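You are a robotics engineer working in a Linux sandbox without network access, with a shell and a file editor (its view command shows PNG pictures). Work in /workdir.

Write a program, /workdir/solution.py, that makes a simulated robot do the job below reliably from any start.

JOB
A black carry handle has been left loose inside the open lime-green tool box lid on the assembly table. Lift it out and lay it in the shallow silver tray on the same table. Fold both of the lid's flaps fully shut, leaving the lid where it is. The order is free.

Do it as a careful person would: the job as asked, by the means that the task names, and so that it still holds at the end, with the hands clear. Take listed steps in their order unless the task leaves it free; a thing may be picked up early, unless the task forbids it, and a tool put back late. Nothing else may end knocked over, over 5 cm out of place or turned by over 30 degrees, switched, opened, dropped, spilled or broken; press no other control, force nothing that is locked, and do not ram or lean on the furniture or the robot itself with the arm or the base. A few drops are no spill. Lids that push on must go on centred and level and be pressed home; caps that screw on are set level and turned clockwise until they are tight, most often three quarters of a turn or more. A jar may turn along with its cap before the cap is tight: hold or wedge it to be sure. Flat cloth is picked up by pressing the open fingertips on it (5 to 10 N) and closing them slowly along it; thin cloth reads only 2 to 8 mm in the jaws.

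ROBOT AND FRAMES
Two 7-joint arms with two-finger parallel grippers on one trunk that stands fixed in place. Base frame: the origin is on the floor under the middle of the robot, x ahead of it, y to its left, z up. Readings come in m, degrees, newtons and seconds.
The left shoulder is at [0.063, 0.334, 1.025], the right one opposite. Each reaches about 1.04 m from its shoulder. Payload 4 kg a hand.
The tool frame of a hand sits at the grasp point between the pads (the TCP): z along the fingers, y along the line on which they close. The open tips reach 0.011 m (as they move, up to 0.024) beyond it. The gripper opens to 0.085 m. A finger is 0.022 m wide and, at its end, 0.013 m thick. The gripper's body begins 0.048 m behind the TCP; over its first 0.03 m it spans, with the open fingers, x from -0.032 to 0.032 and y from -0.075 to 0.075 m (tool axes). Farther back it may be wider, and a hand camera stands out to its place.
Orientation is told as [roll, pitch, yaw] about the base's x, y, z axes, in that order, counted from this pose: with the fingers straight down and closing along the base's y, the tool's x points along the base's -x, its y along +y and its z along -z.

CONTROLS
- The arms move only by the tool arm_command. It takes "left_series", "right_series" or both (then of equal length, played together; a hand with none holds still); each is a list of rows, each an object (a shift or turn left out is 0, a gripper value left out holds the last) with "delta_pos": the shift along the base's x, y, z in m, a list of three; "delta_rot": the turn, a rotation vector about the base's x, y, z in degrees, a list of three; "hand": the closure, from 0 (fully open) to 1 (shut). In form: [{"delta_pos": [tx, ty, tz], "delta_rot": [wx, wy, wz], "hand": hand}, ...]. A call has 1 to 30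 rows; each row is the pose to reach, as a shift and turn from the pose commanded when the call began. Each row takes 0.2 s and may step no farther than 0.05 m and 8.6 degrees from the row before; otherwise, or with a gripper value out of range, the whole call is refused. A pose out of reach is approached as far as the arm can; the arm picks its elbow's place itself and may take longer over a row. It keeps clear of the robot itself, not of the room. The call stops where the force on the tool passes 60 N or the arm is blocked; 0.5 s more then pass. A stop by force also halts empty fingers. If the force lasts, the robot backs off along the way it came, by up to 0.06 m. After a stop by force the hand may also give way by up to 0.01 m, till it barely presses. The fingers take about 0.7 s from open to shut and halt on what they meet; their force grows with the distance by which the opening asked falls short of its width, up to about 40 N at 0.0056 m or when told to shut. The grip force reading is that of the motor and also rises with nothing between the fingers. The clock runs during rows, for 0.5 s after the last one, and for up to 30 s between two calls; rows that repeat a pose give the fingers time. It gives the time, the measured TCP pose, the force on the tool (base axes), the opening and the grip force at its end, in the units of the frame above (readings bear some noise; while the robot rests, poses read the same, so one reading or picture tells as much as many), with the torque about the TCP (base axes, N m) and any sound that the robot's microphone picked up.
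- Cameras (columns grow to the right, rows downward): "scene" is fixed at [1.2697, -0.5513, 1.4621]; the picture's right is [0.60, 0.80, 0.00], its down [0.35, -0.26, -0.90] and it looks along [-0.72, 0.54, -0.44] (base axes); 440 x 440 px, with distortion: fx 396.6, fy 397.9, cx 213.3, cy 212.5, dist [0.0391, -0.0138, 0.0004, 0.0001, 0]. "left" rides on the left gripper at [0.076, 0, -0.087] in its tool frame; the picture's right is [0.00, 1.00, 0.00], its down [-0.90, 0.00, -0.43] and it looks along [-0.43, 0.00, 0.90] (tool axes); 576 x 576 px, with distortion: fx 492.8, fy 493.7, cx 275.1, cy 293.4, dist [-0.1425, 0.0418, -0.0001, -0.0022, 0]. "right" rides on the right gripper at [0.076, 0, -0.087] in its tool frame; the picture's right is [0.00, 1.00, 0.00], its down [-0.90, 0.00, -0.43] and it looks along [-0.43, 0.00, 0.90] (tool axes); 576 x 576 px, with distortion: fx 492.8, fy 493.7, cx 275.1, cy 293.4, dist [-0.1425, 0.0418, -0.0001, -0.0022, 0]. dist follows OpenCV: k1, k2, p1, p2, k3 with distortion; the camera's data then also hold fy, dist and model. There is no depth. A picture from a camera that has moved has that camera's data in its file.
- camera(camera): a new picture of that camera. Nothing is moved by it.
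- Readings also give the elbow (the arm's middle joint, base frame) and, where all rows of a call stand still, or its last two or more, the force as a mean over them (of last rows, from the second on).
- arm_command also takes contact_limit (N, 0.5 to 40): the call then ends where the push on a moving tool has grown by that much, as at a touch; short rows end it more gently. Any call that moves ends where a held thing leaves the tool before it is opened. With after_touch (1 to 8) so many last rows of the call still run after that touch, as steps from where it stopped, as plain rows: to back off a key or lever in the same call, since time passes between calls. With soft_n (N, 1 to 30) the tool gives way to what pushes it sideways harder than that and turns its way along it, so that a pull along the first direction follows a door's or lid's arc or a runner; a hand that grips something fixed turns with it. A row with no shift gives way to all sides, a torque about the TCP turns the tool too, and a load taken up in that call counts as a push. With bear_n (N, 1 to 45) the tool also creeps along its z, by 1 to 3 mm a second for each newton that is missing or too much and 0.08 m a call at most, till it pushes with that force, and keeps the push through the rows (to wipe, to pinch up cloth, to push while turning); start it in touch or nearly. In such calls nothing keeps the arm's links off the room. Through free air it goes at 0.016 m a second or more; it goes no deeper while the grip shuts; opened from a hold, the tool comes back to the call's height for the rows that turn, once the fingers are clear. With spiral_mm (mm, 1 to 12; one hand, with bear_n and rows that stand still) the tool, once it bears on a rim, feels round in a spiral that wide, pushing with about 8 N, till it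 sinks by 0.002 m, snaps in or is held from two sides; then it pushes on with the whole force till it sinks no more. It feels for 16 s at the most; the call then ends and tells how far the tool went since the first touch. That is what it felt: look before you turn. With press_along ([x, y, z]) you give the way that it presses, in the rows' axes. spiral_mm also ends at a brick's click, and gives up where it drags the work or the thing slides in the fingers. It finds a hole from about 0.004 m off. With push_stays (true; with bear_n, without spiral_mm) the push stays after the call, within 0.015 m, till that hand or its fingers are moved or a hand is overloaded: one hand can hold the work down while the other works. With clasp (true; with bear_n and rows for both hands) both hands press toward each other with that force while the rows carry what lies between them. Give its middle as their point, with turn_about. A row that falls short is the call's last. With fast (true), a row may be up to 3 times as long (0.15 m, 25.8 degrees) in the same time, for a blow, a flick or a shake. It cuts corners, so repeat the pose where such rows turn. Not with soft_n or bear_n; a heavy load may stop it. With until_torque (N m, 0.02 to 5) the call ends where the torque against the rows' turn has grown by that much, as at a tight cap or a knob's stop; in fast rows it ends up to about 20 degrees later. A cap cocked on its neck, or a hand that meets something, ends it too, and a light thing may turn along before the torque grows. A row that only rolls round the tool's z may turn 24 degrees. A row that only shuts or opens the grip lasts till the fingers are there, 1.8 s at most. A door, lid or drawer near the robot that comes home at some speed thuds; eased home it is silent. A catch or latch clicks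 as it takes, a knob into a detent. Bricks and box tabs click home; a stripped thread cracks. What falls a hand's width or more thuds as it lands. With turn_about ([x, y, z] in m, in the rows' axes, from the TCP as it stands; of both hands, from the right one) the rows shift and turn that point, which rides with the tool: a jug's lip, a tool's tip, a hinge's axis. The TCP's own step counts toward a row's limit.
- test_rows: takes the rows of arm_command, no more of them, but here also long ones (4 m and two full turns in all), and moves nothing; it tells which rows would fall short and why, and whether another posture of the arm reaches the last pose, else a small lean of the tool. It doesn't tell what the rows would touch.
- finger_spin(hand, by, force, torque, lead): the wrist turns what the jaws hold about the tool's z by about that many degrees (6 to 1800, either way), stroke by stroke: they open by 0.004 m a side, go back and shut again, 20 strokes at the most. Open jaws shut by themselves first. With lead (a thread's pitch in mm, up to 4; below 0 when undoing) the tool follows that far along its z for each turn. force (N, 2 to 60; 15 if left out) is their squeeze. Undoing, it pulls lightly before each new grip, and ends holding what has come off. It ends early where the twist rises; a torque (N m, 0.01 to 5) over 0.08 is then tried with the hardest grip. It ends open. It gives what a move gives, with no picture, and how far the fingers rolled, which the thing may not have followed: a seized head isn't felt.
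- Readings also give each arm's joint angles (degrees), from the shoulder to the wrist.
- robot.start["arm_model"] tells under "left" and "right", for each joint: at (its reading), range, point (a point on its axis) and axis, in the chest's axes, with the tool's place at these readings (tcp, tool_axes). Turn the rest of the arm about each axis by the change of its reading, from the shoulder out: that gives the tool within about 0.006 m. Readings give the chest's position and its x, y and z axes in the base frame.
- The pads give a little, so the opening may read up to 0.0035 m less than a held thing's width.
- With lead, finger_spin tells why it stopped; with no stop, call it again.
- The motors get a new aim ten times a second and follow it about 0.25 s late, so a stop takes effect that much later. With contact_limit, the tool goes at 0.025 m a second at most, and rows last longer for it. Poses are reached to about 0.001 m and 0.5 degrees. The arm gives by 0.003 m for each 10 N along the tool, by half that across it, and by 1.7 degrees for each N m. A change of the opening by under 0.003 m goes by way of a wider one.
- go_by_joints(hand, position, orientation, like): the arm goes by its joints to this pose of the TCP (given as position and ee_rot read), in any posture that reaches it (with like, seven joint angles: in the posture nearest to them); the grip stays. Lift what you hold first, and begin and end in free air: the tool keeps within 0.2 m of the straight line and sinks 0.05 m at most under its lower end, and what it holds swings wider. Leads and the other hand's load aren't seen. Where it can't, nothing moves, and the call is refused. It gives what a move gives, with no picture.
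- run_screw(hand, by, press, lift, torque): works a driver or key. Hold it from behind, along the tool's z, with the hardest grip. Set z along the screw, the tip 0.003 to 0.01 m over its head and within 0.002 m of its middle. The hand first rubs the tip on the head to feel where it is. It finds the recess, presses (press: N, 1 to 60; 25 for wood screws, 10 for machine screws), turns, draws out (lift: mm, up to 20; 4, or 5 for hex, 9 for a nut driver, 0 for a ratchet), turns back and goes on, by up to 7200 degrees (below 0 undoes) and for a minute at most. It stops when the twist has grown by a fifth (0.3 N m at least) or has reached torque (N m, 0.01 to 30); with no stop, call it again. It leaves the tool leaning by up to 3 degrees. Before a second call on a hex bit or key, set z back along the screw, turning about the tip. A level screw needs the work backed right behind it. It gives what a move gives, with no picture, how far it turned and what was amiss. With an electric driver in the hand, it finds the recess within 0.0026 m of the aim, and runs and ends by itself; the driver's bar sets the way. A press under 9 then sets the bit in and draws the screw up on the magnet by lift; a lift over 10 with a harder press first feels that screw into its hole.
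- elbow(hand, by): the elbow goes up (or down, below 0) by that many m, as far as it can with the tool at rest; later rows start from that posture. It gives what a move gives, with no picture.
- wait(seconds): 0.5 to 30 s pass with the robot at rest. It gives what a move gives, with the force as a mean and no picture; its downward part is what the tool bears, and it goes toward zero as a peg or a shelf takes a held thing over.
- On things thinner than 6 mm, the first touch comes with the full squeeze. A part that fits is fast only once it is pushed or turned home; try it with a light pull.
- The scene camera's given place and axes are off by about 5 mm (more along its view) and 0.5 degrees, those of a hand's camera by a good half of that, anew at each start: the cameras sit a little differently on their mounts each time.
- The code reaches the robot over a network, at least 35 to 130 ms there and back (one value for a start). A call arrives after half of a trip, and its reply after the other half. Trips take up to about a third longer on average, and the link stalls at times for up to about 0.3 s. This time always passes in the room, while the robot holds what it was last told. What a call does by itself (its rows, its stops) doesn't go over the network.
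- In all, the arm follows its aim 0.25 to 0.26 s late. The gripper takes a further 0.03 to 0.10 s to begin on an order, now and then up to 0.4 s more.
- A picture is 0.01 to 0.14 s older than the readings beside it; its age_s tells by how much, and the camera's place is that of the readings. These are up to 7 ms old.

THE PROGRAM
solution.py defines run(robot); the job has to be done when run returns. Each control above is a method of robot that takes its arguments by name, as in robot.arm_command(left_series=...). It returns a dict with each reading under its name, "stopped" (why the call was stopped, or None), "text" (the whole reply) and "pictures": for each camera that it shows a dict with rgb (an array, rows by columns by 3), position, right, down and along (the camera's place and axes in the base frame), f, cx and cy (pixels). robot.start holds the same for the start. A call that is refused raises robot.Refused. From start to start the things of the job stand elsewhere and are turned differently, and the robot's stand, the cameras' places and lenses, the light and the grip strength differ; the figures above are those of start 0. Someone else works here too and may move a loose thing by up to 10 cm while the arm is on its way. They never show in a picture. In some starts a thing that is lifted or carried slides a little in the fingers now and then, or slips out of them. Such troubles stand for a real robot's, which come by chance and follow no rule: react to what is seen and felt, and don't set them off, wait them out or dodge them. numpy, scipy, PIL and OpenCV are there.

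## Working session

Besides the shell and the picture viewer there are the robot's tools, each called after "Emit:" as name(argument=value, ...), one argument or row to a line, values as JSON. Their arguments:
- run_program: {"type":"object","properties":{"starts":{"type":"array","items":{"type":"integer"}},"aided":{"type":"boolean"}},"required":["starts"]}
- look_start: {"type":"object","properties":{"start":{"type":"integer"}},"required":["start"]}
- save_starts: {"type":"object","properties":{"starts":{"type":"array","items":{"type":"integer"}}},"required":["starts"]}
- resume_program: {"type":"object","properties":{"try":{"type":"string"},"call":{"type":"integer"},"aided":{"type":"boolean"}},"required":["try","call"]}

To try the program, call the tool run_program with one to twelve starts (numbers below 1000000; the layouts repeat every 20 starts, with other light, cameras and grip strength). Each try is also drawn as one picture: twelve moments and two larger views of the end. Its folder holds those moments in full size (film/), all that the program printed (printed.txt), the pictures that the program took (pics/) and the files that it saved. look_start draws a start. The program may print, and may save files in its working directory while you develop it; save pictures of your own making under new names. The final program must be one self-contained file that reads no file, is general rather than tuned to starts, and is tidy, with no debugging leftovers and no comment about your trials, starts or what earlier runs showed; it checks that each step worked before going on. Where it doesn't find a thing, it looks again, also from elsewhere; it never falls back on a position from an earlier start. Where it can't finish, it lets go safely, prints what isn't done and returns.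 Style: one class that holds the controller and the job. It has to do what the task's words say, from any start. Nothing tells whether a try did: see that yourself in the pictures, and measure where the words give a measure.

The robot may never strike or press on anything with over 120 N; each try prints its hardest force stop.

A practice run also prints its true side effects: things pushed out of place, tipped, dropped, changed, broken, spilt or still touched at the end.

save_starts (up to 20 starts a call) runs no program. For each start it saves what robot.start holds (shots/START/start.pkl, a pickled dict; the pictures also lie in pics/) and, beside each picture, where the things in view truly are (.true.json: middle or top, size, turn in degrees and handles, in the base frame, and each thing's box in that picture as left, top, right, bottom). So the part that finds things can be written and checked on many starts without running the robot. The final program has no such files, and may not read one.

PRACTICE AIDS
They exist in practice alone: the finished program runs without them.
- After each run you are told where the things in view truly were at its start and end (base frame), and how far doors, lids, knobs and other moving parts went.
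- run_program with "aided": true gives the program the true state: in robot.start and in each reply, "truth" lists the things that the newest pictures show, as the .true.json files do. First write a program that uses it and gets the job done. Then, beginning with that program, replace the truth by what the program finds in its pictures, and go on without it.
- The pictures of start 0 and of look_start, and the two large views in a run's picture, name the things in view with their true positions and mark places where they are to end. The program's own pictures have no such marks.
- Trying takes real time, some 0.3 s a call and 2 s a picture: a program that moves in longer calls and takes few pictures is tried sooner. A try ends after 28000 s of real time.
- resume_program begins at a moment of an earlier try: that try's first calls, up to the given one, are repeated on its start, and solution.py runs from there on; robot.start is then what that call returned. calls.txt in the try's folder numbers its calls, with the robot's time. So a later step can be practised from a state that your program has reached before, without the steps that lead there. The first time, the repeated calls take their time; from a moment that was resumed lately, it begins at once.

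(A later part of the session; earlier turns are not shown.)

View /workdir/runs/021_start3/film.png

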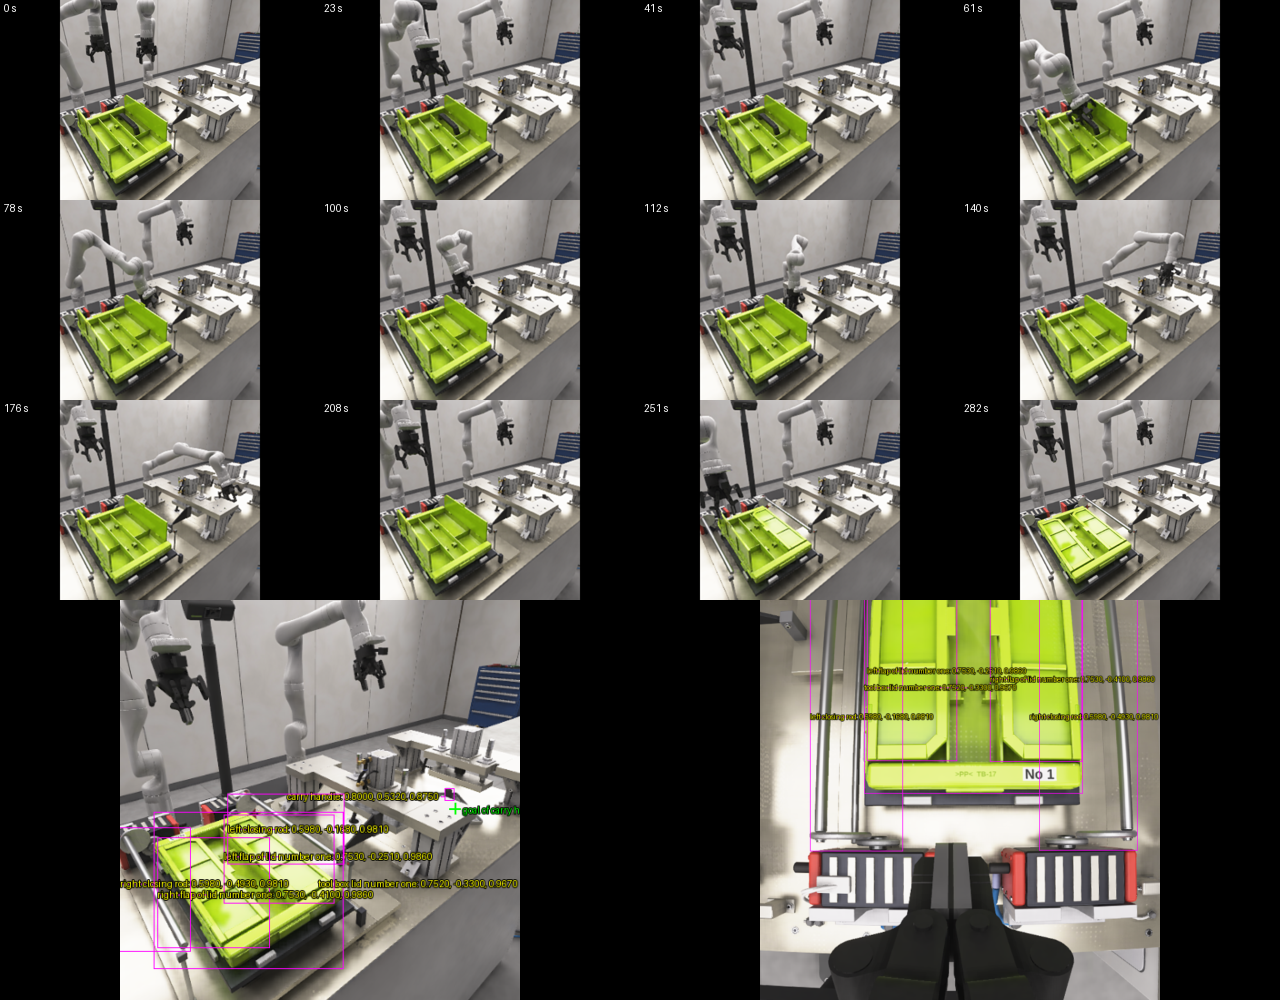

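```bash
cd /workdir && wc -l dev/job.py && sed -n 1,380p dev/job.py
```

```text
1020 dev/job.py
"""Lay the carry handle from the tool box lid in the tray, then fold the lid's flaps shut.

The lid, the handle and the tray are found by fitting their outlines to pictures of the hand
cameras. Grasps and paths are chosen for their clearance from a box model of the work station,
which is anchored to the lid. What one hand cannot bring to the tray, it lays on the table for
the other. Lengths are in metres, angles in degrees, and poses are 4 x 4 matrices.
"""
import functools
import itertools

import cv2
import numpy as np
from scipy.optimize import minimize
from scipy.spatial.transform import Rotation

X, Y, Z = np.eye(3)

# The robot.
FINGERS_DOWN = np.diag([-1.0, 1.0, -1.0])
CAMERA_OUTWARD = np.diag([1.0, -1.0, -1.0])
LOOKING_DOWN = np.transpose([-Y, -X, -Z])
SHOULDERS = {'left': (0.063, 0.334, 1.025), 'right': (0.063, -0.334, 1.025)}
UPPER_ARM, FOREARM, WRIST = 0.42, 0.314, 0.3095
ELBOW_UP = [0, 15, 0, 70, 0, 80, 0]
PARKING = {'left': (0.45, 0.42, 1.27, 0, -25, 0), 'right': (0.47, -0.30, 1.27, 0, -30, 0)}
FULL_OPEN = 0.085
PAD_PROFILE = [(0.011, -0.0265), (0.011, 0.006), (0.0103, 0.0085), (0.0085, 0.0103), (0.006, 0.011)]
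PADS = [np.array([(sign * x, side * y, z) for x, z in PAD_PROFILE for sign in (-1, 1) for y in (0.0427, 0.0495)])
        for side in (-1, 1)]
FOCAL, IMAGE_SIZE = 480.0, 640

# The station, as boxes (x0, x1, y0, y1, z0, z1) in a frame on the floor under the lid's middle.
TABLE_TOP = 0.85
HINGE_Y, HINGE_Z, TAB_RADIUS, SHUT_FLAP_TOP = 0.124, 0.986, 0.101, 0.992
LID_BOXES = [
    (-0.209, 0.209, -0.125, 0.125, 0.940, 0.949),  # floor
    (-0.209, 0.209, -0.034, 0.034, 0.940, 0.955),  # floor of the middle channel
    (-0.209, -0.183, -0.125, 0.125, 0.945, 0.989), (0.183, 0.209, -0.125, 0.125, 0.945, 0.989),  # end rims
]
LID_BOXES_EITHER_SIDE = [
    (-0.183, 0.183, 0.118, 0.130, 0.945, 0.986),  # side wall
    (-0.183, 0.183, 0.031, 0.034, 0.945, 0.981),  # divider
    (0.057, 0.061, 0.034, 0.118, 0.945, 0.974),  # cross wall
    (-0.096, -0.076, 0.014, 0.031, 0.945, 0.966), (0.076, 0.096, 0.014, 0.031, 0.945, 0.966),  # clips
]
FLAP_BOXES = [(-0.18, 0.18, 0, 0.09, -0.002, 0.007), (-0.021, 0.021, 0.08, TAB_RADIUS, 0, 0.007)]
STATION_BOXES = [
    (-0.45, 0.295, -0.314, 1.40, 0.75, TABLE_TOP),
    (-0.29, 0.29, -0.20, 0.197, 0.85, 0.878),  # fixture's base plate
    (-0.227, 0.227, -0.148, 0.148, 0.878, 0.945),  # nest
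    (-0.011, 0.24, 0.194, 0.278, 0.85, 0.882), (0.04, 0.065, 0.255, 0.43, 0.87, 0.96),  # sensor bracket
    (0.215, 0.245, 0.155, 0.185, 0.878, 1.015),  # sensor post
    (-0.395, -0.36, 0.28, 0.325, 0.85, 0.895), (-0.345, -0.315, 0.32, 0.37, 0.85, 0.90),  # fittings
    (-0.352, -0.243, 0.366, 0.542, 0.85, 1.03), (0.14, 0.25, 0.41, 0.584, 0.85, 1.03),  # near press: columns
    (-0.243, 0.14, 0.406, 0.502, 0.995, 1.03), (-0.137, 0.094, 0.44, 0.558, 0.995, 1.03),  # beam
    (-0.12, 0.08, 0.44, 0.55, 0.85, 0.995), (-0.065, 0.02, 0.45, 0.535, 1.03, 1.135),  # ram, cylinder
    (-0.125, 0.085, 0.475, 0.505, 1.03, 1.116), (-0.05, 0.02, 0.39, 0.45, 1.03, 1.12),  # guides, valves
    (-0.36, -0.25, 0.93, 1.10, 0.85, 1.03), (0.13, 0.25, 0.93, 1.10, 0.85, 1.03),  # far press: columns
    (-0.25, 0.13, 0.955, 1.05, 0.995, 1.03), (-0.137, 0.111, 0.892, 1.01, 0.995, 1.03),  # beam
    (-0.12, 0.09, 0.90, 1.01, 0.90, 0.995), (-0.05, 0.035, 0.915, 1.00, 1.03, 1.135),  # ram, cylinder
    (-0.115, 0.10, 0.94, 0.97, 1.03, 1.116),  # guides
]
STATION_BOXES_EITHER_SIDE = [
    (-0.265, 0.16, 0.163, 0.185, 0.972, 0.998), (-0.275, -0.26, 0.09, 0.20, 0.91, 1.02),  # closing rod, its disc
    (-0.39, -0.283, 0.04, 0.205, 0.85, 0.975), (-0.39, -0.283, 0.205, 0.235, 0.85, 0.93),  # its drive
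    (0.15, 0.175, 0.165, 0.205, 0.878, 1.015),  # sensor post
]
LID_PLAY = 0.012
HANDOVER_SPOTS = list(itertools.product((-0.16, -0.19, -0.13), (0.31, 0.295, 0.325)))
TRAY_SEARCH = [(-0.15, 0.745), (-0.30, 0.75), (0.02, 0.74), (-0.20, 0.95), (-0.20, 0.32)]
HANDLE_SEARCH = [(-0.06, 0.07), (-0.16, 0.28), (-0.15, 0.74), (-0.06, -0.07), (0.10, 0.07), (-0.05, 0.22),
                 (-0.30, 0.20), (0.10, 0.32), (-0.22, 0.48), (-0.32, 0.66), (0.05, 0.70), (-0.06, -0.22)]

# The tray.
TRAY_HALF, TRAY_FLOOR, TRAY_RIM = (0.112, 0.057), 0.854, 0.866

# The handle: x along the bar, z from the feet to the bar.
BAR_SECTION = [(0.0117, 0.007), (0.0117, 0.0166), (0.009, 0.0193), (0.009, 0.0042)]
LEG_PROFILE = [(0.0617, 0.005), (0.073, -0.021), (0.090, -0.021), (0.0937, -0.0173), (0.084, 0.0114), (0.075, 0.0163)]
HANDLE_PARTS = (
    [np.array([(x, side * y, z) for x in (-0.0707, 0.0707) for side in (-1, 1) for y, z in BAR_SECTION])]
    + [np.array([(end * x, y, z) for x, z in LEG_PROFILE for y in (-0.0105, 0.0105)]) for end in (-1, 1)])
HANDLE_BOXES = [(-0.084, 0.084, -0.0132, 0.0132, 0.005, 0.021),
                (-0.094, -0.066, -0.0135, 0.0135, -0.021, 0.012), (0.066, 0.094, -0.0135, 0.0135, -0.021, 0.012)]
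HANDLE_POINTS = np.array([point for box in HANDLE_BOXES for point in itertools.product(box[:2], box[2:4], box[4:])])
BAR_MIDDLE = np.array([0, 0, 0.0135])
# Places to grip it: middle, lengthwise direction, half section (along y, across y), cost.
GRIP_SITES = [(BAR_MIDDLE, X, (0.0132, 0.0075), 0)] + [site for end in (-1, 1) for site in (
    ((end * 0.03, 0, 0.0135), X, (0.0132, 0.0075), 1.5),
    ((end * 0.079, 0, -0.011), (end * 0.375, 0, -0.927), (0.0105, 0.0105), 5),
    ((end * 0.081, 0, -0.011), X, (0.0135, 0.01), 7))]
STANDOFF = 0.05


def frame(position=(0, 0, 0), axes=np.eye(3)):
    position, axes = np.asarray(position, float), np.asarray(axes, float)
    result = np.zeros(np.broadcast_shapes(position.shape[:-1], axes.shape[:-2]) + (4, 4))
    result[..., :3, :3], result[..., :3, 3], result[..., 3, 3] = axes, position, 1
    return result


def turn(axis, degrees=1.0):
    vector = np.asarray(axis, float) * np.radians(degrees)[..., None]
    return Rotation.from_rotvec(vector.reshape(-1, 3)).as_matrix().reshape(vector.shape + (3,))


def placed(pose, points):
    return np.asarray(points, float) @ pose[..., :3, :3].swapaxes(-1, -2) + pose[..., None, :3, 3]


def unit(vectors):
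    return vectors / np.maximum(np.linalg.norm(vectors, axis=-1, keepdims=True), 1e-9)


def angle_between(a, b):
    return np.degrees(np.arccos(np.clip((unit(a) * unit(b)).sum(axis=-1), -1, 1)))


def heading(pose):
    return np.degrees(np.arctan2(pose[1, 0], pose[0, 0]))


def grid(*ranges):
    """Every combination of the given values, one flat array for each."""
    return [values.ravel() for values in np.meshgrid(*ranges, indexing='ij')]


def coordinates(tool):
    """A tool pose as position, yaw, pitch and roll. Lines in these never pass the wrist's stop."""
    return np.r_[tool[:3, 3], Rotation.from_matrix(tool[:3, :3] @ CAMERA_OUTWARD).as_euler('zyx', degrees=True)]


def tool_at(values):
    values = np.asarray(values, float)
    return frame(values[..., :3], Rotation.from_euler('zyx', values[..., 3:], degrees=True).as_matrix() @ CAMERA_OUTWARD)


def line_through(points, step):
    """Evenly spaced coordinates along the given ones, and the length; a degree counts as 5 mm."""
    points = np.array(points, float)
    moves = np.diff(points, axis=0)
    along = np.r_[0, np.cumsum(np.maximum(np.linalg.norm(moves[:, :3], axis=1), 0.005 * np.abs(moves[:, 3:]).sum(axis=1)))]
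    stations = np.linspace(0, along[-1], int(along[-1] / step) + 2)
    return np.transpose([np.interp(stations, along, column) for column in points.T]), along[-1]


def corners(box):
    return np.array(list(itertools.product(box[0:2], box[2:4], box[4:6])), float)


def mirrored(boxes):
    return list(boxes) + [(x0, x1, -y1, -y0, z0, z1) for x0, x1, y0, y1, z0, z1 in boxes]


def solids(pose, boxes):
    """Boxes given in the frame of a pose, as their own middle poses and half sizes."""
    boxes = np.asarray(boxes, float)
    poses = pose[..., None, :, :] @ frame((boxes[..., 1::2] + boxes[..., 0::2]) / 2)
    return poses, np.broadcast_to((boxes[..., 1::2] - boxes[..., 0::2]) / 2, poses.shape[:-2] + (3,))


def joined(groups):
    return np.concatenate([g[0] for g in groups], axis=-3), np.concatenate([g[1] for g in groups], axis=-2)


def least_gap(moving, fixed, far):
    """For each set of moving solids its distance from the fixed ones (by separating axes), up to far."""
    (poses, halves), (fixed_poses, fixed_halves) = moving, fixed
    gaps, radii = np.full(len(poses), far), np.linalg.norm(halves, axis=-1)
    for fixed_pose, fixed_half in zip(fixed_poses, fixed_halves):
        middles = (poses[..., :3, 3] - fixed_pose[:3, 3]) @ fixed_pose[:3, :3]
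        rough = np.linalg.norm(np.maximum(np.abs(middles) - fixed_half, 0), axis=-1) - radii
        near = np.nonzero(rough < far)
        if not len(near[0]):
            continue
        own = poses[near][:, :3, :3].swapaxes(1, 2) @ fixed_pose[:3, :3]
        crossed = np.cross(own[:, :, None], np.eye(3)).reshape(-1, 9, 3)
        axes = unit(np.concatenate([own, np.broadcast_to(np.eye(3), own.shape), crossed + 1e-6], axis=1))
        apart = (np.abs(axes @ middles[near][..., None]) - np.abs(axes @ own.swapaxes(1, 2)) @ halves[near][..., None])
        np.minimum.at(gaps, near[0], (apart[..., 0] - np.abs(axes) @ fixed_half).max(axis=1))
    return gaps


def cheapest(costs, extra_cost, batch):
    """Index and total of the cheapest candidate. The dear, never negative extra cost is worked out only as needed."""
    best, total, order = None, np.inf, np.argsort(costs)
    for start in range(0, len(order), batch):
        chosen = order[start:start + batch]
        chosen = chosen[costs[chosen] < total]
        if not len(chosen):
            break
        totals = costs[chosen] + extra_cost(chosen)
        if totals.min() < total:
            best, total = chosen[np.argmin(totals)], totals.min()
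    return best, total


def tightness(gaps, wanted):
    """The cost of a gap that is narrower than wanted; without a gap it is infinite."""
    return np.where(gaps > 0, 8 * np.maximum(1 - gaps / wanted, 0) ** 2, np.inf)


def fingertip(width):
    """How far the fingertips reach beyond the TCP at an opening."""
    return np.sqrt(0.05715 ** 2 - (np.asarray(width) / 2 - 0.0049) ** 2) - 0.032


def gripper_boxes(width):
    """The hand in its tool frame: fingers, knuckles and links first, then body, camera and wrist."""
    half = np.asarray(width, float) / 2
    knuckle = np.interp(2 * half, [0, 0.028, 0.04, 0.07, 0.085], [-0.0025, -0.0085, -0.0126, -0.0265, -0.039])
    boxes = mirrored([(-0.011, 0.011, half, half + 0.0135, -0.04, fingertip(width)),
                      (-0.014, 0.014, half + 0.026, half + 0.032, knuckle - 0.02, knuckle),
                      (-0.014, 0.014, half + 0.026, half + 0.0375, knuckle - 0.02, knuckle - 0.006)])
    boxes += [(-0.0195, 0.0195, -half - 0.028, half + 0.028, -0.08, np.minimum(-0.019, knuckle - 0.006)),
              (-0.055, 0.055, -0.058, 0.058, -0.17, -0.079), (0.04, 0.10, -0.035, 0.035, -0.125, -0.068),
              (-0.065, 0.065, -0.065, 0.065, -0.38, -0.17)]
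    return np.stack([np.stack(np.broadcast_arrays(half, *box)[1:], axis=-1) for box in boxes], axis=-2)


def strain(hand, tools):
    """How far poses lie beyond the arm's comfortable reach, bend and twist; below zero within them."""
    fingers = tools[..., :3, 2]
    wrist = tools[..., :3, 3] - WRIST * fingers - SHOULDERS[hand]
    span, outward = np.linalg.norm(wrist, axis=-1, keepdims=True), unit(wrist)
    to_elbow = (UPPER_ARM ** 2 - FOREARM ** 2 + span ** 2) / (2 * span)
    rise = np.sqrt(np.maximum(UPPER_ARM ** 2 - to_elbow ** 2, 0))
    forearm = wrist - to_elbow * outward - rise * unit(Z - outward * outward[..., 2:])
    across = forearm - fingers * (forearm * fingers).sum(axis=-1, keepdims=True)
    return np.max([(span[..., 0] - 0.712) / 0.1, (0.3 - span[..., 0]) / 0.1, (angle_between(forearm, fingers) - 111) / 50,
                   (angle_between(across, tools[..., :3, 0]) - 135) / 50, (angle_between(fingers, -Z) - 58) / 50,
                   (angle_between(tools[..., :3, 0] * (1, 1, 0), X) - 150) / 50], axis=0)


def strain_cost(hand, tools):
    strains = strain(hand, tools)
    return np.where(strains > 0, np.inf, 5 * np.maximum(strains + 0.15, 0))


def flap_frame(side, angle):
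    """The frame of a flap: x along its hinge, y toward its tab, z out of its outer face."""
    return frame((0, side * HINGE_Y, HINGE_Z), turn(X, -side * angle) @ np.diag([-side, -side, 1]))


def lid_parts(values):
    """The lid as convex parts, from its x, y, yaw and the angles of its left and right flap."""
    parts = [corners((-0.2075, 0.2075, -0.125, 0.125, 0.95, 0.988)), corners((-0.18, 0.18, -0.1285, 0.1285, 0.95, 0.984))]
    for side, angle in ((1, values[3]), (-1, values[4])):
        profile = ((-0.176, 0), (0.176, 0), (0.176, 0.088), (-0.155, 0.088), (-0.176, 0.067))
        plate = [(-side * x, y, z) for x, y in profile for z in (-0.002, 0.0055)]
        parts += [placed(flap_frame(side, angle), part) for part in (plate, corners((-0.02, 0.02, 0.08, 0.099, 0.002, 0.006)))]
    return [placed(frame((values[0], values[1], 0), turn(Z, values[2])), part) for part in parts]


def resting(spots, roll, pitch=0.0):
    """Poses of the handle that touch the given poses of a floor, rolled about the bar and tilted."""
    axes = turn(Y, pitch) @ turn(X, roll)
    return spots @ frame(-(axes[..., 2, :] @ HANDLE_POINTS.T).min(axis=-1)[..., None] * Z, axes)


def project(view, points):
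    local = (np.asarray(points) - view['camera'][:3, 3]) @ view['camera'][:3, :3]
    return FOCAL * local[..., :2] / np.maximum(local[..., 2:], 0.01) + IMAGE_SIZE / 2


def on_plane(view, pixel, height):
    ray = view['camera'][:3, :3] @ np.r_[(np.asarray(pixel) - IMAGE_SIZE / 2) / FOCAL, 1]
    return view['camera'][:3, 3] + ray * (height - view['camera'][2, 3]) / ray[2]


def sample(image, pixels):
    pixels = np.asarray(pixels, np.float32)
    if not pixels.size:
        return np.zeros(pixels.shape[:-1], np.float32)
    return cv2.remap(image, pixels[..., 0], pixels[..., 1], cv2.INTER_LINEAR)


def silhouette(view, parts):
    mask = np.zeros((IMAGE_SIZE, IMAGE_SIZE), np.uint8)
    for part in parts:
        cv2.fillConvexPoly(mask, cv2.convexHull(np.int32(project(view, part) * 16)), 1, shift=4)
    return mask.astype(np.float32)


def hidden(eyes, points, screens):
    """Whether the lines of sight to the points pass through one of the solids."""
    poses, halves = screens
    eyes, points = np.broadcast_arrays(eyes, points + 0.006 * unit(eyes - points))
    start, end = (placed(np.linalg.inv(poses), p) for p in (eyes, points))
    with np.errstate(divide='ignore', invalid='ignore'):
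        low, high = np.sort([(sign * halves[:, None] - start) / (end - start) for sign in (-1, 1)], axis=0)
    return (np.maximum(low.max(axis=-1), 0) < np.minimum(high.min(axis=-1), 1)).any(axis=0)


def outline(view, parts, screens):
    """Visible points on the outline of convex parts, as weights of their vertices, and outward normals."""
    vertices = np.vstack(parts)
    flat, pick = project(view, vertices), np.eye(len(vertices))
    weights, normals, start = [], [], 0
    for part in parts:
        hull = start + cv2.convexHull(np.float32(flat[start:start + len(part)]), returnPoints=False)[:, 0]
        start += len(part)
        for a, b in zip(hull, np.roll(hull, -1)):
            run = flat[b] - flat[a]
            count = min(round(np.hypot(*run) / 4), 150)
            share = (np.arange(count)[:, None] + 0.5) / max(count, 1)
            weights.append(pick[a] * (1 - share) + pick[b] * share)
            normals += [(run[1], -run[0])] * count
    weights, normals = np.vstack(weights), unit(np.reshape(normals, (-1, 2)))
    probes = project(view, weights @ vertices)[:, None] + normals[:, None] * np.array([[-3], [2.5]])
    keep = (sample(silhouette(view, parts), probes)[:, 1] < 0.5) & (sample(view['free'], probes).min(axis=1) > 0.5)
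    if screens is not None:
        keep[keep] = ~hidden(view['camera'][:3, 3], weights[keep] @ vertices, screens)
    return weights[keep], normals[keep]


def edge_offsets(image, pixels, normals, reach):
    """How far along each normal the image falls off most steeply, and by how much."""
    offsets = np.arange(-reach - 2, reach + 3)
    profile = sample(image, pixels[:, None] + normals[:, None] * offsets[:, None])
    drop = profile[:, :-2] - profile[:, 2:]
    best = 1 + np.argmax((drop * np.exp(-0.5 * (offsets[1:-1] / reach) ** 2))[:, 1:-1], axis=1)
    before, peak, after = (drop[np.arange(len(best)), best + k] for k in (-1, 0, 1))
    return offsets[best + 1] + np.clip(0.5 * (after - before) / np.maximum(2 * peak - before - after, 1e-6), -1, 1), peak


def fit_outline(views, feature, shape, guess, spread, reaches, screens=None):
    """Fits shape(values) to the edges of a feature image; gives the values and the share of the outline on edges."""
    guess, spread = np.array(guess, float), np.array(spread, float)
    values = guess.copy()
    for reach in reaches:
        parts = shape(values)
        variants = [np.vstack(parts)] + [np.vstack(shape(values + step)) for step in np.diag(spread / 1000)]
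        rows = []
        for view in views:
            weights, normals = outline(view, parts, screens)
            pixels, *nudged = (project(view, weights @ vertices) for vertices in variants)
            slopes = [1000 * ((moved - pixels) * normals).sum(axis=1) for moved in nudged]
            rows.append(np.transpose([*edge_offsets(view[feature], pixels, normals, reach), *slopes]))
        rows = np.vstack(rows)
        if len(rows) < 25:
            return guess, 0.0
        miss, strength, slope = rows[:, 0], np.clip(rows[:, 1] / 0.2 - 0.5, 0, 1), rows[:, 2:]
        step = np.zeros(len(values))
        for _ in range(4):
            weight = strength / (1 + (4 * (miss - slope @ step) / reach) ** 2) / (2 + reach)
            step = np.linalg.solve(slope.T * weight @ slope + np.eye(len(values)),
                                   slope.T @ (weight * miss) + (guess - values) / spread)
        values += step * spread
    on_edge = np.minimum(2 * strength, 1) * np.exp(-(1.5 * miss / reach) ** 2)
    leverage = (slope @ np.linalg.inv(slope.T @ slope + 10 * np.eye(len(values))) * slope).sum(axis=1)
    return values, np.average(on_edge, weights=leverage + 0.5 * leverage.mean())


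def scan(view, image, height, strips, score, step, yaws):
    """Slides and turns a pattern of strips (x, y, length, width) over a level plane; gives (score, pose), best first.

    score gets each strip's mean of the image, which is NaN where the strip is mostly out of sight.
    """
    middle, count = on_plane(view, (IMAGE_SIZE / 2,) * 2, height), int(0.4 / step)
    square = np.float32([(0, 0), (2, 0), (2, 2), (0, 2)]) * count
    layers, found = np.dstack([image * view['free'], view['free']]), []
    for yaw in yaws:
        plane = frame(middle, turn(Z, yaw))
        pixels = project(view, placed(plane, np.c_[(square - count) * step, np.zeros(4)]))
        top = cv2.warpPerspective(layers, cv2.getPerspectiveTransform(np.float32(pixels), square), (2 * count,) * 2)
        sums = {size: cv2.blur(top, tuple(int(s / step) | 1 for s in size)) for size in {strip[2:] for strip in strips}}
        means = {size: np.where(s[..., 1] > 0.5, s[..., 0] / (s[..., 1] + 1e-6), np.nan) for size, s in sums.items()}
        scores = np.nan_to_num(score(np.array([np.roll(means[strip[2:]], (-round(strip[1] / step), -round(strip[0] / step)), (0, 1))
                                               for strip in strips])), nan=-1)
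        for _ in range(3):
            _, value, _, peak = cv2.minMaxLoc(scores)
            found.append((value, plane @ frame(np.r_[(np.array(peak) - count) * step, 0])))
            cv2.circle(scores, peak, int(0.05 / step), -1, -1)
    return sorted(found, key=lambda item: -item[0])


class ToolBoxJob:
    """The controller of both arms, and the job that it does with them."""
```

```bash
cd /workdir && sed -n 380,760p dev/job.py
```

```text
    def __init__(self, robot):
        self.robot = robot
        self.state = dict(robot.start)
        self.mounts = {hand: np.linalg.inv(self.tool(hand)) @ self.stated_camera(robot.start['pictures'][hand])
                       for hand in PARKING}
        self.lid = self.tray = None
        self.flaps = {1: 90.0, -1: 90.0}
        self.held = {hand: None for hand in PARKING}
        self.failed_grasps = []
        self.undone = ['the handle is not in the tray', 'the left flap is not shut', 'the right flap is not shut']

    # The job

    def run(self):
        try:
            self.get_ready()
            self.find_lid()
            self.find_tray()
            self.move_handle()
            self.undone.remove('the handle is not in the tray')
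            for side, name in ((1, 'left'), (-1, 'right')):
                self.shut_flap(side)
                self.undone.remove(f'the {name} flap is not shut')
        except (RuntimeError, self.robot.Refused) as trouble:
            print(f'Stopped: {trouble}.')
        self.withdraw()
        print('Not done: ' + ', '.join(self.undone) + '.' if self.undone else 'Done.')

    def get_ready(self):
        """Brings both arms into an elbow-up posture and calibrates their cameras on the open fingers."""
        rise = [{'delta_pos': [0, 0, height], 'hand': 0} for height in (0.025, 0.05)]
        self.call('arm_command', left_series=rise, right_series=rise)
        for hand, parking in PARKING.items():
            turned = Rotation.from_matrix(tool_at(parking)[:3, :3] @ FINGERS_DOWN).as_euler('xyz', degrees=True)
            self.call('go_by_joints', hand=hand, position=list(parking[:3]), orientation=turned.tolist(), like=ELBOW_UP)
            self.calibrate(hand, [self.robot.start['pictures'][hand], self.shoot(hand)])

    def move_handle(self):
        """Finds, picks and lays down the handle until it is seen to lie in the tray."""
        expected = placed(self.lid, [HANDLE_SEARCH[0] + (0.97,)])[0]
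        for attempt in range(16):
            if attempt and self.nearer_hand(expected) == 'right':
                self.find_lid()
            handle = self.find_handle(expected)
            expected = handle[:3, 3]
            if np.linalg.norm(expected[:2] - self.tray[:2, 3]) < 0.2:
                self.find_tray()
                if self.in_tray(handle):
                    return
            plan = self.plan_transfer(handle)
            if plan is None or plan['cost'] > 28:
                if self.drag_clear(handle):
                    continue
            if plan is None:
                raise RuntimeError('there is no room to grip the handle')
            if self.pick(plan):
                expected = self.deliver(plan)
        raise RuntimeError('the handle could not be brought to the tray')

    def drag_clear(self, handle):
        """Sets one fingertip on the bar and walks the handle sideways into the open; tells whether there was a way.

        It goes in a zigzag along the bar, since a straight pull across the bar would tip the handle.
        """
        hand, opening = self.nearer_hand(handle[:3, 3]), 0.026
        sides, ways, leans, pitches, strokes = grid((-1, 1), (-1, 1), range(12, 45, 4), range(-20, 21, 10), (-0.02, 0.02))
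        level = turn(Z, heading(handle) + 90 - 90 * sides)
        top = np.r_[placed(handle, [BAR_MIDDLE])[0, :2], placed(handle, corners(HANDLE_BOXES[0]))[:, 2].max()]
        paths, costs = [], np.abs(leans - 20) / 20 + np.abs(pitches) / 20
        for step in range(5):
            shifts = step % 2 * strokes[:, None] * level[:, :, 0] - 0.007 * step * level[:, :, 1]
            righted = (leans - 10) * step / 4
            leaning = level @ turn(X, leans - righted) @ turn(Y, pitches)
            tips = top + shifts + 0.004 * level[:, :, 1] - opening / 2 * leaning[:, :, 1] + 0.0001 * np.outer(righted, Z)
            paths.append(frame(tips, leaning @ turn(Z, 90 - 90 * ways) @ CAMERA_OUTWARD) @ frame(-fingertip(opening) * Z))
            gaps = self.clearance(paths[-1], np.full(len(costs), opening), 0.008)
            if step:
                gaps = np.minimum(gaps, least_gap(solids(frame(shifts + 0.01 * Z) @ handle, HANDLE_BOXES), self.obstacles(0), 0.008))
            costs += tightness(gaps, 0.008) + strain_cost(hand, frame(0.03 * Z) @ paths[-1])
        path = np.array(paths)[:, np.argmin(costs)]
        self.take_turn(hand)
        self.set_opening(hand, opening)
        if not (np.isfinite(costs.min()) and self.travel(hand, frame(0.03 * Z) @ path[0])):
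            return False
        if self.confirm_handle(hand, handle) is not None:
            self.slide(hand, frame(-0.006 * Z) @ path[0], guard=2.5, step=0.002)
            path[:, 2, 3] += self.tool(hand)[2, 3] - path[0, 2, 3] - 0.0015
            self.follow(hand, tool_at(line_through([coordinates(pose) for pose in path], 0.005)[0]), guard=12)
            self.slide(hand, frame(0.03 * Z) @ self.tool(hand), guard=10)
        return True

    def pick(self, plan):
        """Grips the handle as planned, provided that it is still there when the hand arrives."""
        hand, back = plan['hand'], frame(-STANDOFF * Z)
        self.take_turn(hand)
        self.set_opening(hand, plan['opening'])
        if not self.travel(hand, plan['grasp'] @ back):
            self.failed_grasps.append(plan['grasp'])
            return False
        handle = self.confirm_handle(hand, plan['handle'])
        if handle is None:
            return False
        grasp = handle @ np.linalg.inv(plan['handle']) @ plan['grasp']
        self.slide(hand, grasp @ back)
        self.slide(hand, grasp, guard=5)
        short = (grasp[:3, 3] - self.tool(hand)[:3, 3]) @ grasp[:3, 2]
        handle = self.confirm_handle(hand, handle)
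        if handle is not None:
            if short < 0.004 and abs(self.set_opening(hand, 0) - plan['width']) < 0.007:
                self.held[hand] = np.linalg.inv(self.tool(hand)) @ handle
                return True
            self.failed_grasps.append(grasp)
            self.set_opening(hand, plan['opening'])
        self.slide(hand, self.tool(hand) @ back, guard=10)
        return False

    def deliver(self, plan):
        """Carries the gripped handle to the tray or to the handover place; tells where it should now be."""
        hand, place = plan['hand'], plan['place']
        origin, hold = self.tool(hand), self.held[hand]
        if plan['to_tray']:
            place = self.tray_place(hand, plan['width'])
        if self.holding(hand) and (place is None or not self.travel(hand, frame(0.03 * Z) @ place)):
            self.failed_grasps.append(origin)
            if self.holding(hand):
                self.travel(hand, origin)
        if self.holding(hand):
            self.set_down(hand, 0.045)
        self.held[hand] = None
        where = (self.tool(hand) @ hold)[:3, 3]
        return np.r_[where[:2], self.floor_under(where) + 0.02]

    def tray_place(self, hand, width):
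        """Looks past the held handle at the tray; gives the tool pose that lays it there, or None."""
        hold = self.held[hand]
        if self.track_tray(self.tray[:3, 3]) and self.holding(hand):
            return self.plan_place(hand, hold[None], np.zeros(1), np.array([width]), True)[1]
        return None

    def set_down(self, hand, depth):
        """Lowers the held handle until it touches, lets it go and draws the fingers off it."""
        self.slide(hand, frame(-depth * Z) @ self.tool(hand), guard=2.5)
        self.held[hand] = None
        self.set_opening(hand, self.opening(hand) + 0.016)
        self.slide(hand, self.tool(hand) @ frame(-0.035 * Z), guard=8)

    def shut_flap(self, side):
        for _ in range(3):
            self.find_lid()
            if self.flaps[side] > 45:
                self.fold_flap(side)
            if self.flap_is_shut(side):
                return
        raise RuntimeError('a flap does not shut')

    def fold_flap(self, side):
        """Takes the flap's tab loosely between the fingers and eases it down on the inner one."""
        hand, start = 'right', self.flaps[side]
        entry = self.flap_pose(side, start, 0.04, 0.018)
        self.set_opening(hand, 0.04)
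        if not (self.travel(hand, frame(0.04 * Z) @ entry) and self.slide(hand, entry, guard=5)):
            self.slide(hand, frame(0.04 * Z) @ entry, guard=10)
            return
        angles = np.r_[start, np.arange(start, 15, -3), np.linspace(15, 5.5, 14)]
        openings = np.interp(angles, [35, 55, 90], [0.05, 0.022, 0.02])
        gaps = np.interp(angles, [60, 90], [0, 0.008])
        self.follow(hand, [self.flap_pose(side, *step) for step in zip(angles, openings, gaps)], 8, openings)
        self.flaps[side] = 0.0
        self.slide(hand, frame(-side * 0.012 * self.lid[:3, 1]) @ self.tool(hand), guard=8, step=0.001)
        self.slide(hand, self.tool(hand) @ frame(-0.03 * Z), guard=8)

    def flap_pose(self, side, angle, opening, gap):
        """The tool pose with the tab between the fingers, at a gap from the inner one."""
        leaning = turn(X, side * np.interp(angle, [15, 90], [33, 0]))
        axes = leaning @ turn(Y, np.interp(angle, [10, 90], [-12, -22])) @ CAMERA_OUTWARD
        tab = placed(flap_frame(side, angle), [TAB_RADIUS * Y])[0]
        overlap = np.interp(angle, [40, 90], [0.013, 0.016])
        tips = tab + leaning @ (side * (opening / 2 - gap) * Y - overlap * Z)
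        return self.lid @ frame(tips - fingertip(opening) * axes[:, 2], axes)

    def flap_is_shut(self, side):
        """Feels for the flap's free edge with the shut fingertips."""
        hand = 'right'
        tips = self.lid @ tool_at((-0.03, side * 0.052, SHUT_FLAP_TOP, 0, -10, 0))
        touching = frame(0.0019 * Z) @ tips @ frame(-fingertip(0) * Z)
        self.set_opening(hand, 0)
        if not self.travel(hand, frame(0.03 * Z) @ touching):
            return False
        touched = not self.slide(hand, frame(-0.008 * Z) @ touching, guard=3, step=0.002)
        height = self.tool(hand)[2, 3] - touching[2, 3]
        self.slide(hand, frame(0.03 * Z) @ touching)
        return touched and height < 0.003

    def withdraw(self):
        """Lays down what a hand still holds and parks both hands."""
        for hand in PARKING:
            try:
                if self.holding(hand):
                    self.set_down(hand, 0.35)
                if self.lid is not None:
                    self.travel(hand, tool_at(PARKING[hand]))
            except self.robot.Refused as refusal:
                print(f'The {hand} hand could not be parked: {refusal}')

    # Finding things

    @staticmethod
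    def stated_camera(shot):
        return frame(shot['position'], np.transpose([shot['right'], shot['down'], shot['along']]))

    @staticmethod
    def undistorted(shot, camera):
        """A view: feature images for an ideal lens, the pixels that show the scene, and the camera's pose."""
        lens = np.array([[shot['f'], 0, shot['cx']], [0, shot.get('fy', shot['f']), shot['cy']], [0, 0, 1]])
        ideal = np.array([[FOCAL, 0, IMAGE_SIZE / 2], [0, FOCAL, IMAGE_SIZE / 2], [0, 0, 1]])
        u, v = cv2.initUndistortRectifyMap(lens, np.array(shot.get('dist', np.zeros(5)), float), None, ideal,
                                           (IMAGE_SIZE, IMAGE_SIZE), cv2.CV_32FC1)
        rgb = cv2.remap(shot['rgb'], u, v, cv2.INTER_LINEAR, borderMode=cv2.BORDER_REPLICATE).astype(np.float32)
        rows, columns = shot['rgb'].shape[:2]
        lime = 1.6 * np.maximum(rgb[..., 1] - rgb[..., 2], 0) / (rgb[..., 1] + 40)
        dark = -np.log(rgb.max(axis=2) + 15) - 0.8 * lime
        return {'camera': camera, 'free': np.float32((u > 1) & (u < columns - 2) & (v > 1) & (v < rows - 2)),
                'dark': cv2.morphologyEx(dark, cv2.MORPH_OPEN, cv2.getStructuringElement(cv2.MORPH_ELLIPSE, (7, 7))),
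                'lines': np.minimum(cv2.morphologyEx(dark, cv2.MORPH_TOPHAT, np.ones((11, 11), np.uint8)), 0.5),
                'lime': lime}

    def shoot(self, hand):
        return self.call('camera', camera=hand)['pictures'][hand]

    def calibrate(self, hand, shots):
        """Corrects the camera's place on the hand by where the open pads appear."""
        mount = self.mounts[hand]
        views = [self.undistorted(shot, np.eye(4)) for shot in shots]
        for view in views:
            view['free'] = np.zeros_like(view['free'])
            view['free'][:560, 105:535] = 1

        def seen_from_camera(values):
            return frame(values[:3], turn(values[3:])) @ np.linalg.inv(mount)

        fits = [fit_outline(views, 'dark', lambda values: [placed(seen_from_camera(values), pad) for pad in PADS],
                            (0, 0, depth, 0, 0, 0), [0.004] * 3 + [0.3] * 3, (24, 16, 10, 6, 4, 3))
                for depth in (-0.004, 0, 0.004)]
        values, quality = max(fits, key=lambda result: result[1])
        if quality > 0.4:
            self.mounts[hand] = np.linalg.inv(seen_from_camera(values))

    def picture(self, hand):
        """A view of the hand's camera, with the fingers and what they hold masked out."""
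        shot, tool = self.shoot(hand), self.tool(hand)
        view = self.undistorted(shot, tool @ self.mounts[hand])
        half = self.opening(hand) / 2
        links = [(-0.02, 0.02, half, half + 0.03, -0.05, -0.022), (-0.02, 0.02, 0.04, 0.075, -0.07, -0.035)]
        boxes = list(gripper_boxes(2 * half)[:6]) + mirrored(links)
        parts = [placed(tool, corners(box + np.tile([-0.002, 0.002], 3))) for box in boxes]
        if self.held[hand] is not None:
            parts += [placed(tool @ self.held[hand], corners(box)) for box in HANDLE_BOXES]
        view['free'] *= 1 - silhouette(view, parts)
        return view

    def look_at(self, hand, target, distance, slant=np.zeros(3)):
        """A view of a point from above, slanting either way along a level vector; None if there is no room."""
        self.take_turn(hand)
        loaded = self.holding(hand)
        ranges, pitches, rolls, aims = grid(distance + 0.06 * loaded + np.arange(-0.08, 0.13, 0.04), np.arange(-42, 32, 6),
                                            np.arange(-36, 37, 6), (-21, 21) if loaded else (0,))
        sights = turn(X, rolls) @ turn(Y, pitches) @ LOOKING_DOWN
        eyes = target - ranges[:, None] * sights[:, :, 2]
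        tools = frame(eyes, sights @ turn(Y, aims) @ turn(X, -10.0 * loaded)) @ np.linalg.inv(self.mounts[hand])
        costs = np.abs(ranges - distance - 0.06 * loaded) / 0.04
        costs += sum(3 * hidden(eyes, target + 0.02 * way, self.obstacles()) for way in (X, -X, Y, -Y, 0 * Z))
        costs += np.minimum(*(angle_between(sights[:, :, 2], way * slant - Z) for way in (-1, 1))) / 6
        costs[strain(hand, tools) > -0.02] = np.inf
        opening = self.opening(hand) if loaded else FULL_OPEN
        best, _ = cheapest(costs, lambda chosen: 3 * tightness(
            self.clearance(tools[chosen], opening, 0.04, self.held[hand]) - 0.01, 0.03), 50)
        if best is None or not self.travel(hand, tools[best]):
            return None
        if not loaded:
            self.set_opening(hand, FULL_OPEN)
        return self.picture(hand)

    def find_lid(self):
        """Measures the lid's pose and the angles of its flaps."""
        for shift in (0, 0.15, -0.15):
            if self.lid is not None:
                break
            parking = frame(shift * Y) @ tool_at(PARKING['right'])
            self.slide('right', parking, step=0.04)
            self.lid = self.guess_lid(self.picture('right'))
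        if self.lid is None:
            raise RuntimeError('the lid is not to be seen')
        for distance in (0.38, 0.44, 0.34):
            targets = placed(self.lid, [(0.06, 0, HINGE_Z), (-0.13, 0, HINGE_Z)])
            views = [view for view in (self.look_at('right', target, distance) for target in targets) if view]
            fits = [fit_outline(views, 'lime', lid_parts, (*self.lid[:2, 3], heading(self.lid), *angles),
                                (0.02, 0.02, 3, *(8 if angle else 0.1 for angle in angles)), (30, 20, 14, 10, 6, 4, 3))
                    for angles in itertools.product((0, 90), repeat=2) if views]
            values, quality = max(fits, default=(None, 0), key=lambda fit: fit[1] - 0.001 * np.abs(
                fit[0][3:] - list(self.flaps.values())).sum())
            if quality > 0.45:
                self.lid = frame((values[0], values[1], 0), turn(Z, values[2]))
                self.flaps = {1: values[3], -1: values[4]}
                return
        raise RuntimeError('the lid could not be measured')

    @staticmethod
    def guess_lid(view):
        """The pose at which the open lid best covers the largest lime patch, or None."""
        patches = cv2.findContours(np.uint8((view['lime'] > 0.5) * view['free']), cv2.RETR_EXTERNAL, cv2.CHAIN_APPROX_SIMPLE)[0]
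        patch = max(patches, key=cv2.contourArea, default=None)
        if patch is None or cv2.contourArea(patch) < 15000:
            return None
        lime = cv2.fillConvexPoly(np.zeros_like(view['free']), cv2.convexHull(patch), 1)
        middle = on_plane(view, np.argwhere(lime).mean(axis=0)[::-1], HINGE_Z)

        def mismatch(values):
            return (np.abs(silhouette(view, lid_parts((*values, 90, 90))) - lime) * view['free']).sum()

        shifts = np.transpose(grid(np.arange(-0.2, 0.21, 0.025), np.arange(-0.1, 0.11, 0.025), 0))
        simplex = min(np.r_[middle[:2], 0] + shifts, key=mismatch) + np.vstack([np.zeros(3), np.diag([0.02, 0.02, 5])])
        x, y, yaw = minimize(mismatch, simplex[0], method='Nelder-Mead', options={'initial_simplex': simplex, 'maxfev': 150}).x
        return frame((x, y, 0), turn(Z, yaw))

    def find_tray(self):
        spots = list(placed(self.lid, [spot + (TABLE_TOP,) for spot in TRAY_SEARCH]))
        if not any(self.track_tray(spot) for spot in ([] if self.tray is None else [self.tray[:3, 3]]) + spots):
            raise RuntimeError('the tray is not to be seen')

    def track_tray(self, target):
        """Looks at a point, and then at the tray, until a view finds the tray where the one before did."""
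        distance = 0.5 if self.tray is None else 0.4
        known = self.tray
        for _ in range(3):
            view = self.look_at('left', target, distance)
            tray = view and self.spot_tray(view)
            if tray is None:
                return False
            if known is not None and np.linalg.norm(tray[:3, 3] - known[:3, 3]) < 0.012:
                self.tray = tray
                return True
            known, target, distance = tray, tray[:3, 3], distance - 0.04
        return False

    def spot_tray(self, view):
        """The tray's pose by the thin dark line of its rim, or None."""
        length, width = TRAY_HALF
        strips = [(x * length, y * width, 0.065, 0.004) for x in (-0.62, 0, 0.62) for y in (-1, 1)]
        strips += [(x * length, y * width, 0.004, 0.045) for x in (-1, 1) for y in (-0.45, 0.45)]

        def score(means):
            return np.sqrt(np.nan_to_num(means, nan=0.04).clip(0)).mean(axis=0) ** 2

        _, rough = scan(view, view['lines'], TRAY_RIM - 0.004, strips, score, 0.003, range(0, 180, 3))[0]
        yaws = heading(rough) + np.arange(-3, 4)
        value, tray = scan(view, view['lines'], TRAY_RIM - 0.004, strips, score, 0.0015, yaws)[0]
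        return frame((*tray[:2, 3], TRAY_FLOOR), tray[:3, :3]) if value > 0.15 else None

    def find_handle(self, expected):
        """The handle's pose from two views, looking first where it is expected and then all over the station."""
        spots = placed(self.lid, [spot + (1.1,) for spot in HANDLE_SEARCH])
        spots[:, 2] = [self.floor_under(spot) + 0.02 for spot in spots]
        for target in [expected, expected] + sorted(spots, key=lambda spot: np.linalg.norm(spot - expected)):
            hand = self.nearer_hand(target)
            first = self.look_at(hand, target, 0.32)
            for guess in self.spot_handle(first) if first else []:
                second = self.look_at(hand, guess[:3, 3], 0.28, 0.55 * unit(np.cross(Z, guess[:3, 0])))
                handle, quality = self.fit_any_way_up([first, second], guess @ frame(BAR_MIDDLE)) if second else (None, 0)
                if quality > 0.5:
                    return handle
        raise RuntimeError('the handle is not to be seen')

    def spot_handle(self, view):
        """The likeliest poses of the handle in one view: dark bars of its size whose outline fits."""
        strips = [(x, 0, 0.05, 0.008) for x in (-0.05, 0, 0.05)] + [(0, y, 0.09, 0.008) for y in (-0.025, 0.025)]
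        strips += [(x, 0, 0.016, 0.016) for x in (-0.108, 0.108)]

        def score(means):
            bar = np.fmin.reduce(means[:3]) + 0 * means[1]
            contrasts = np.nan_to_num(bar - means[3:], nan=0.3).clip(-1, 1)
```

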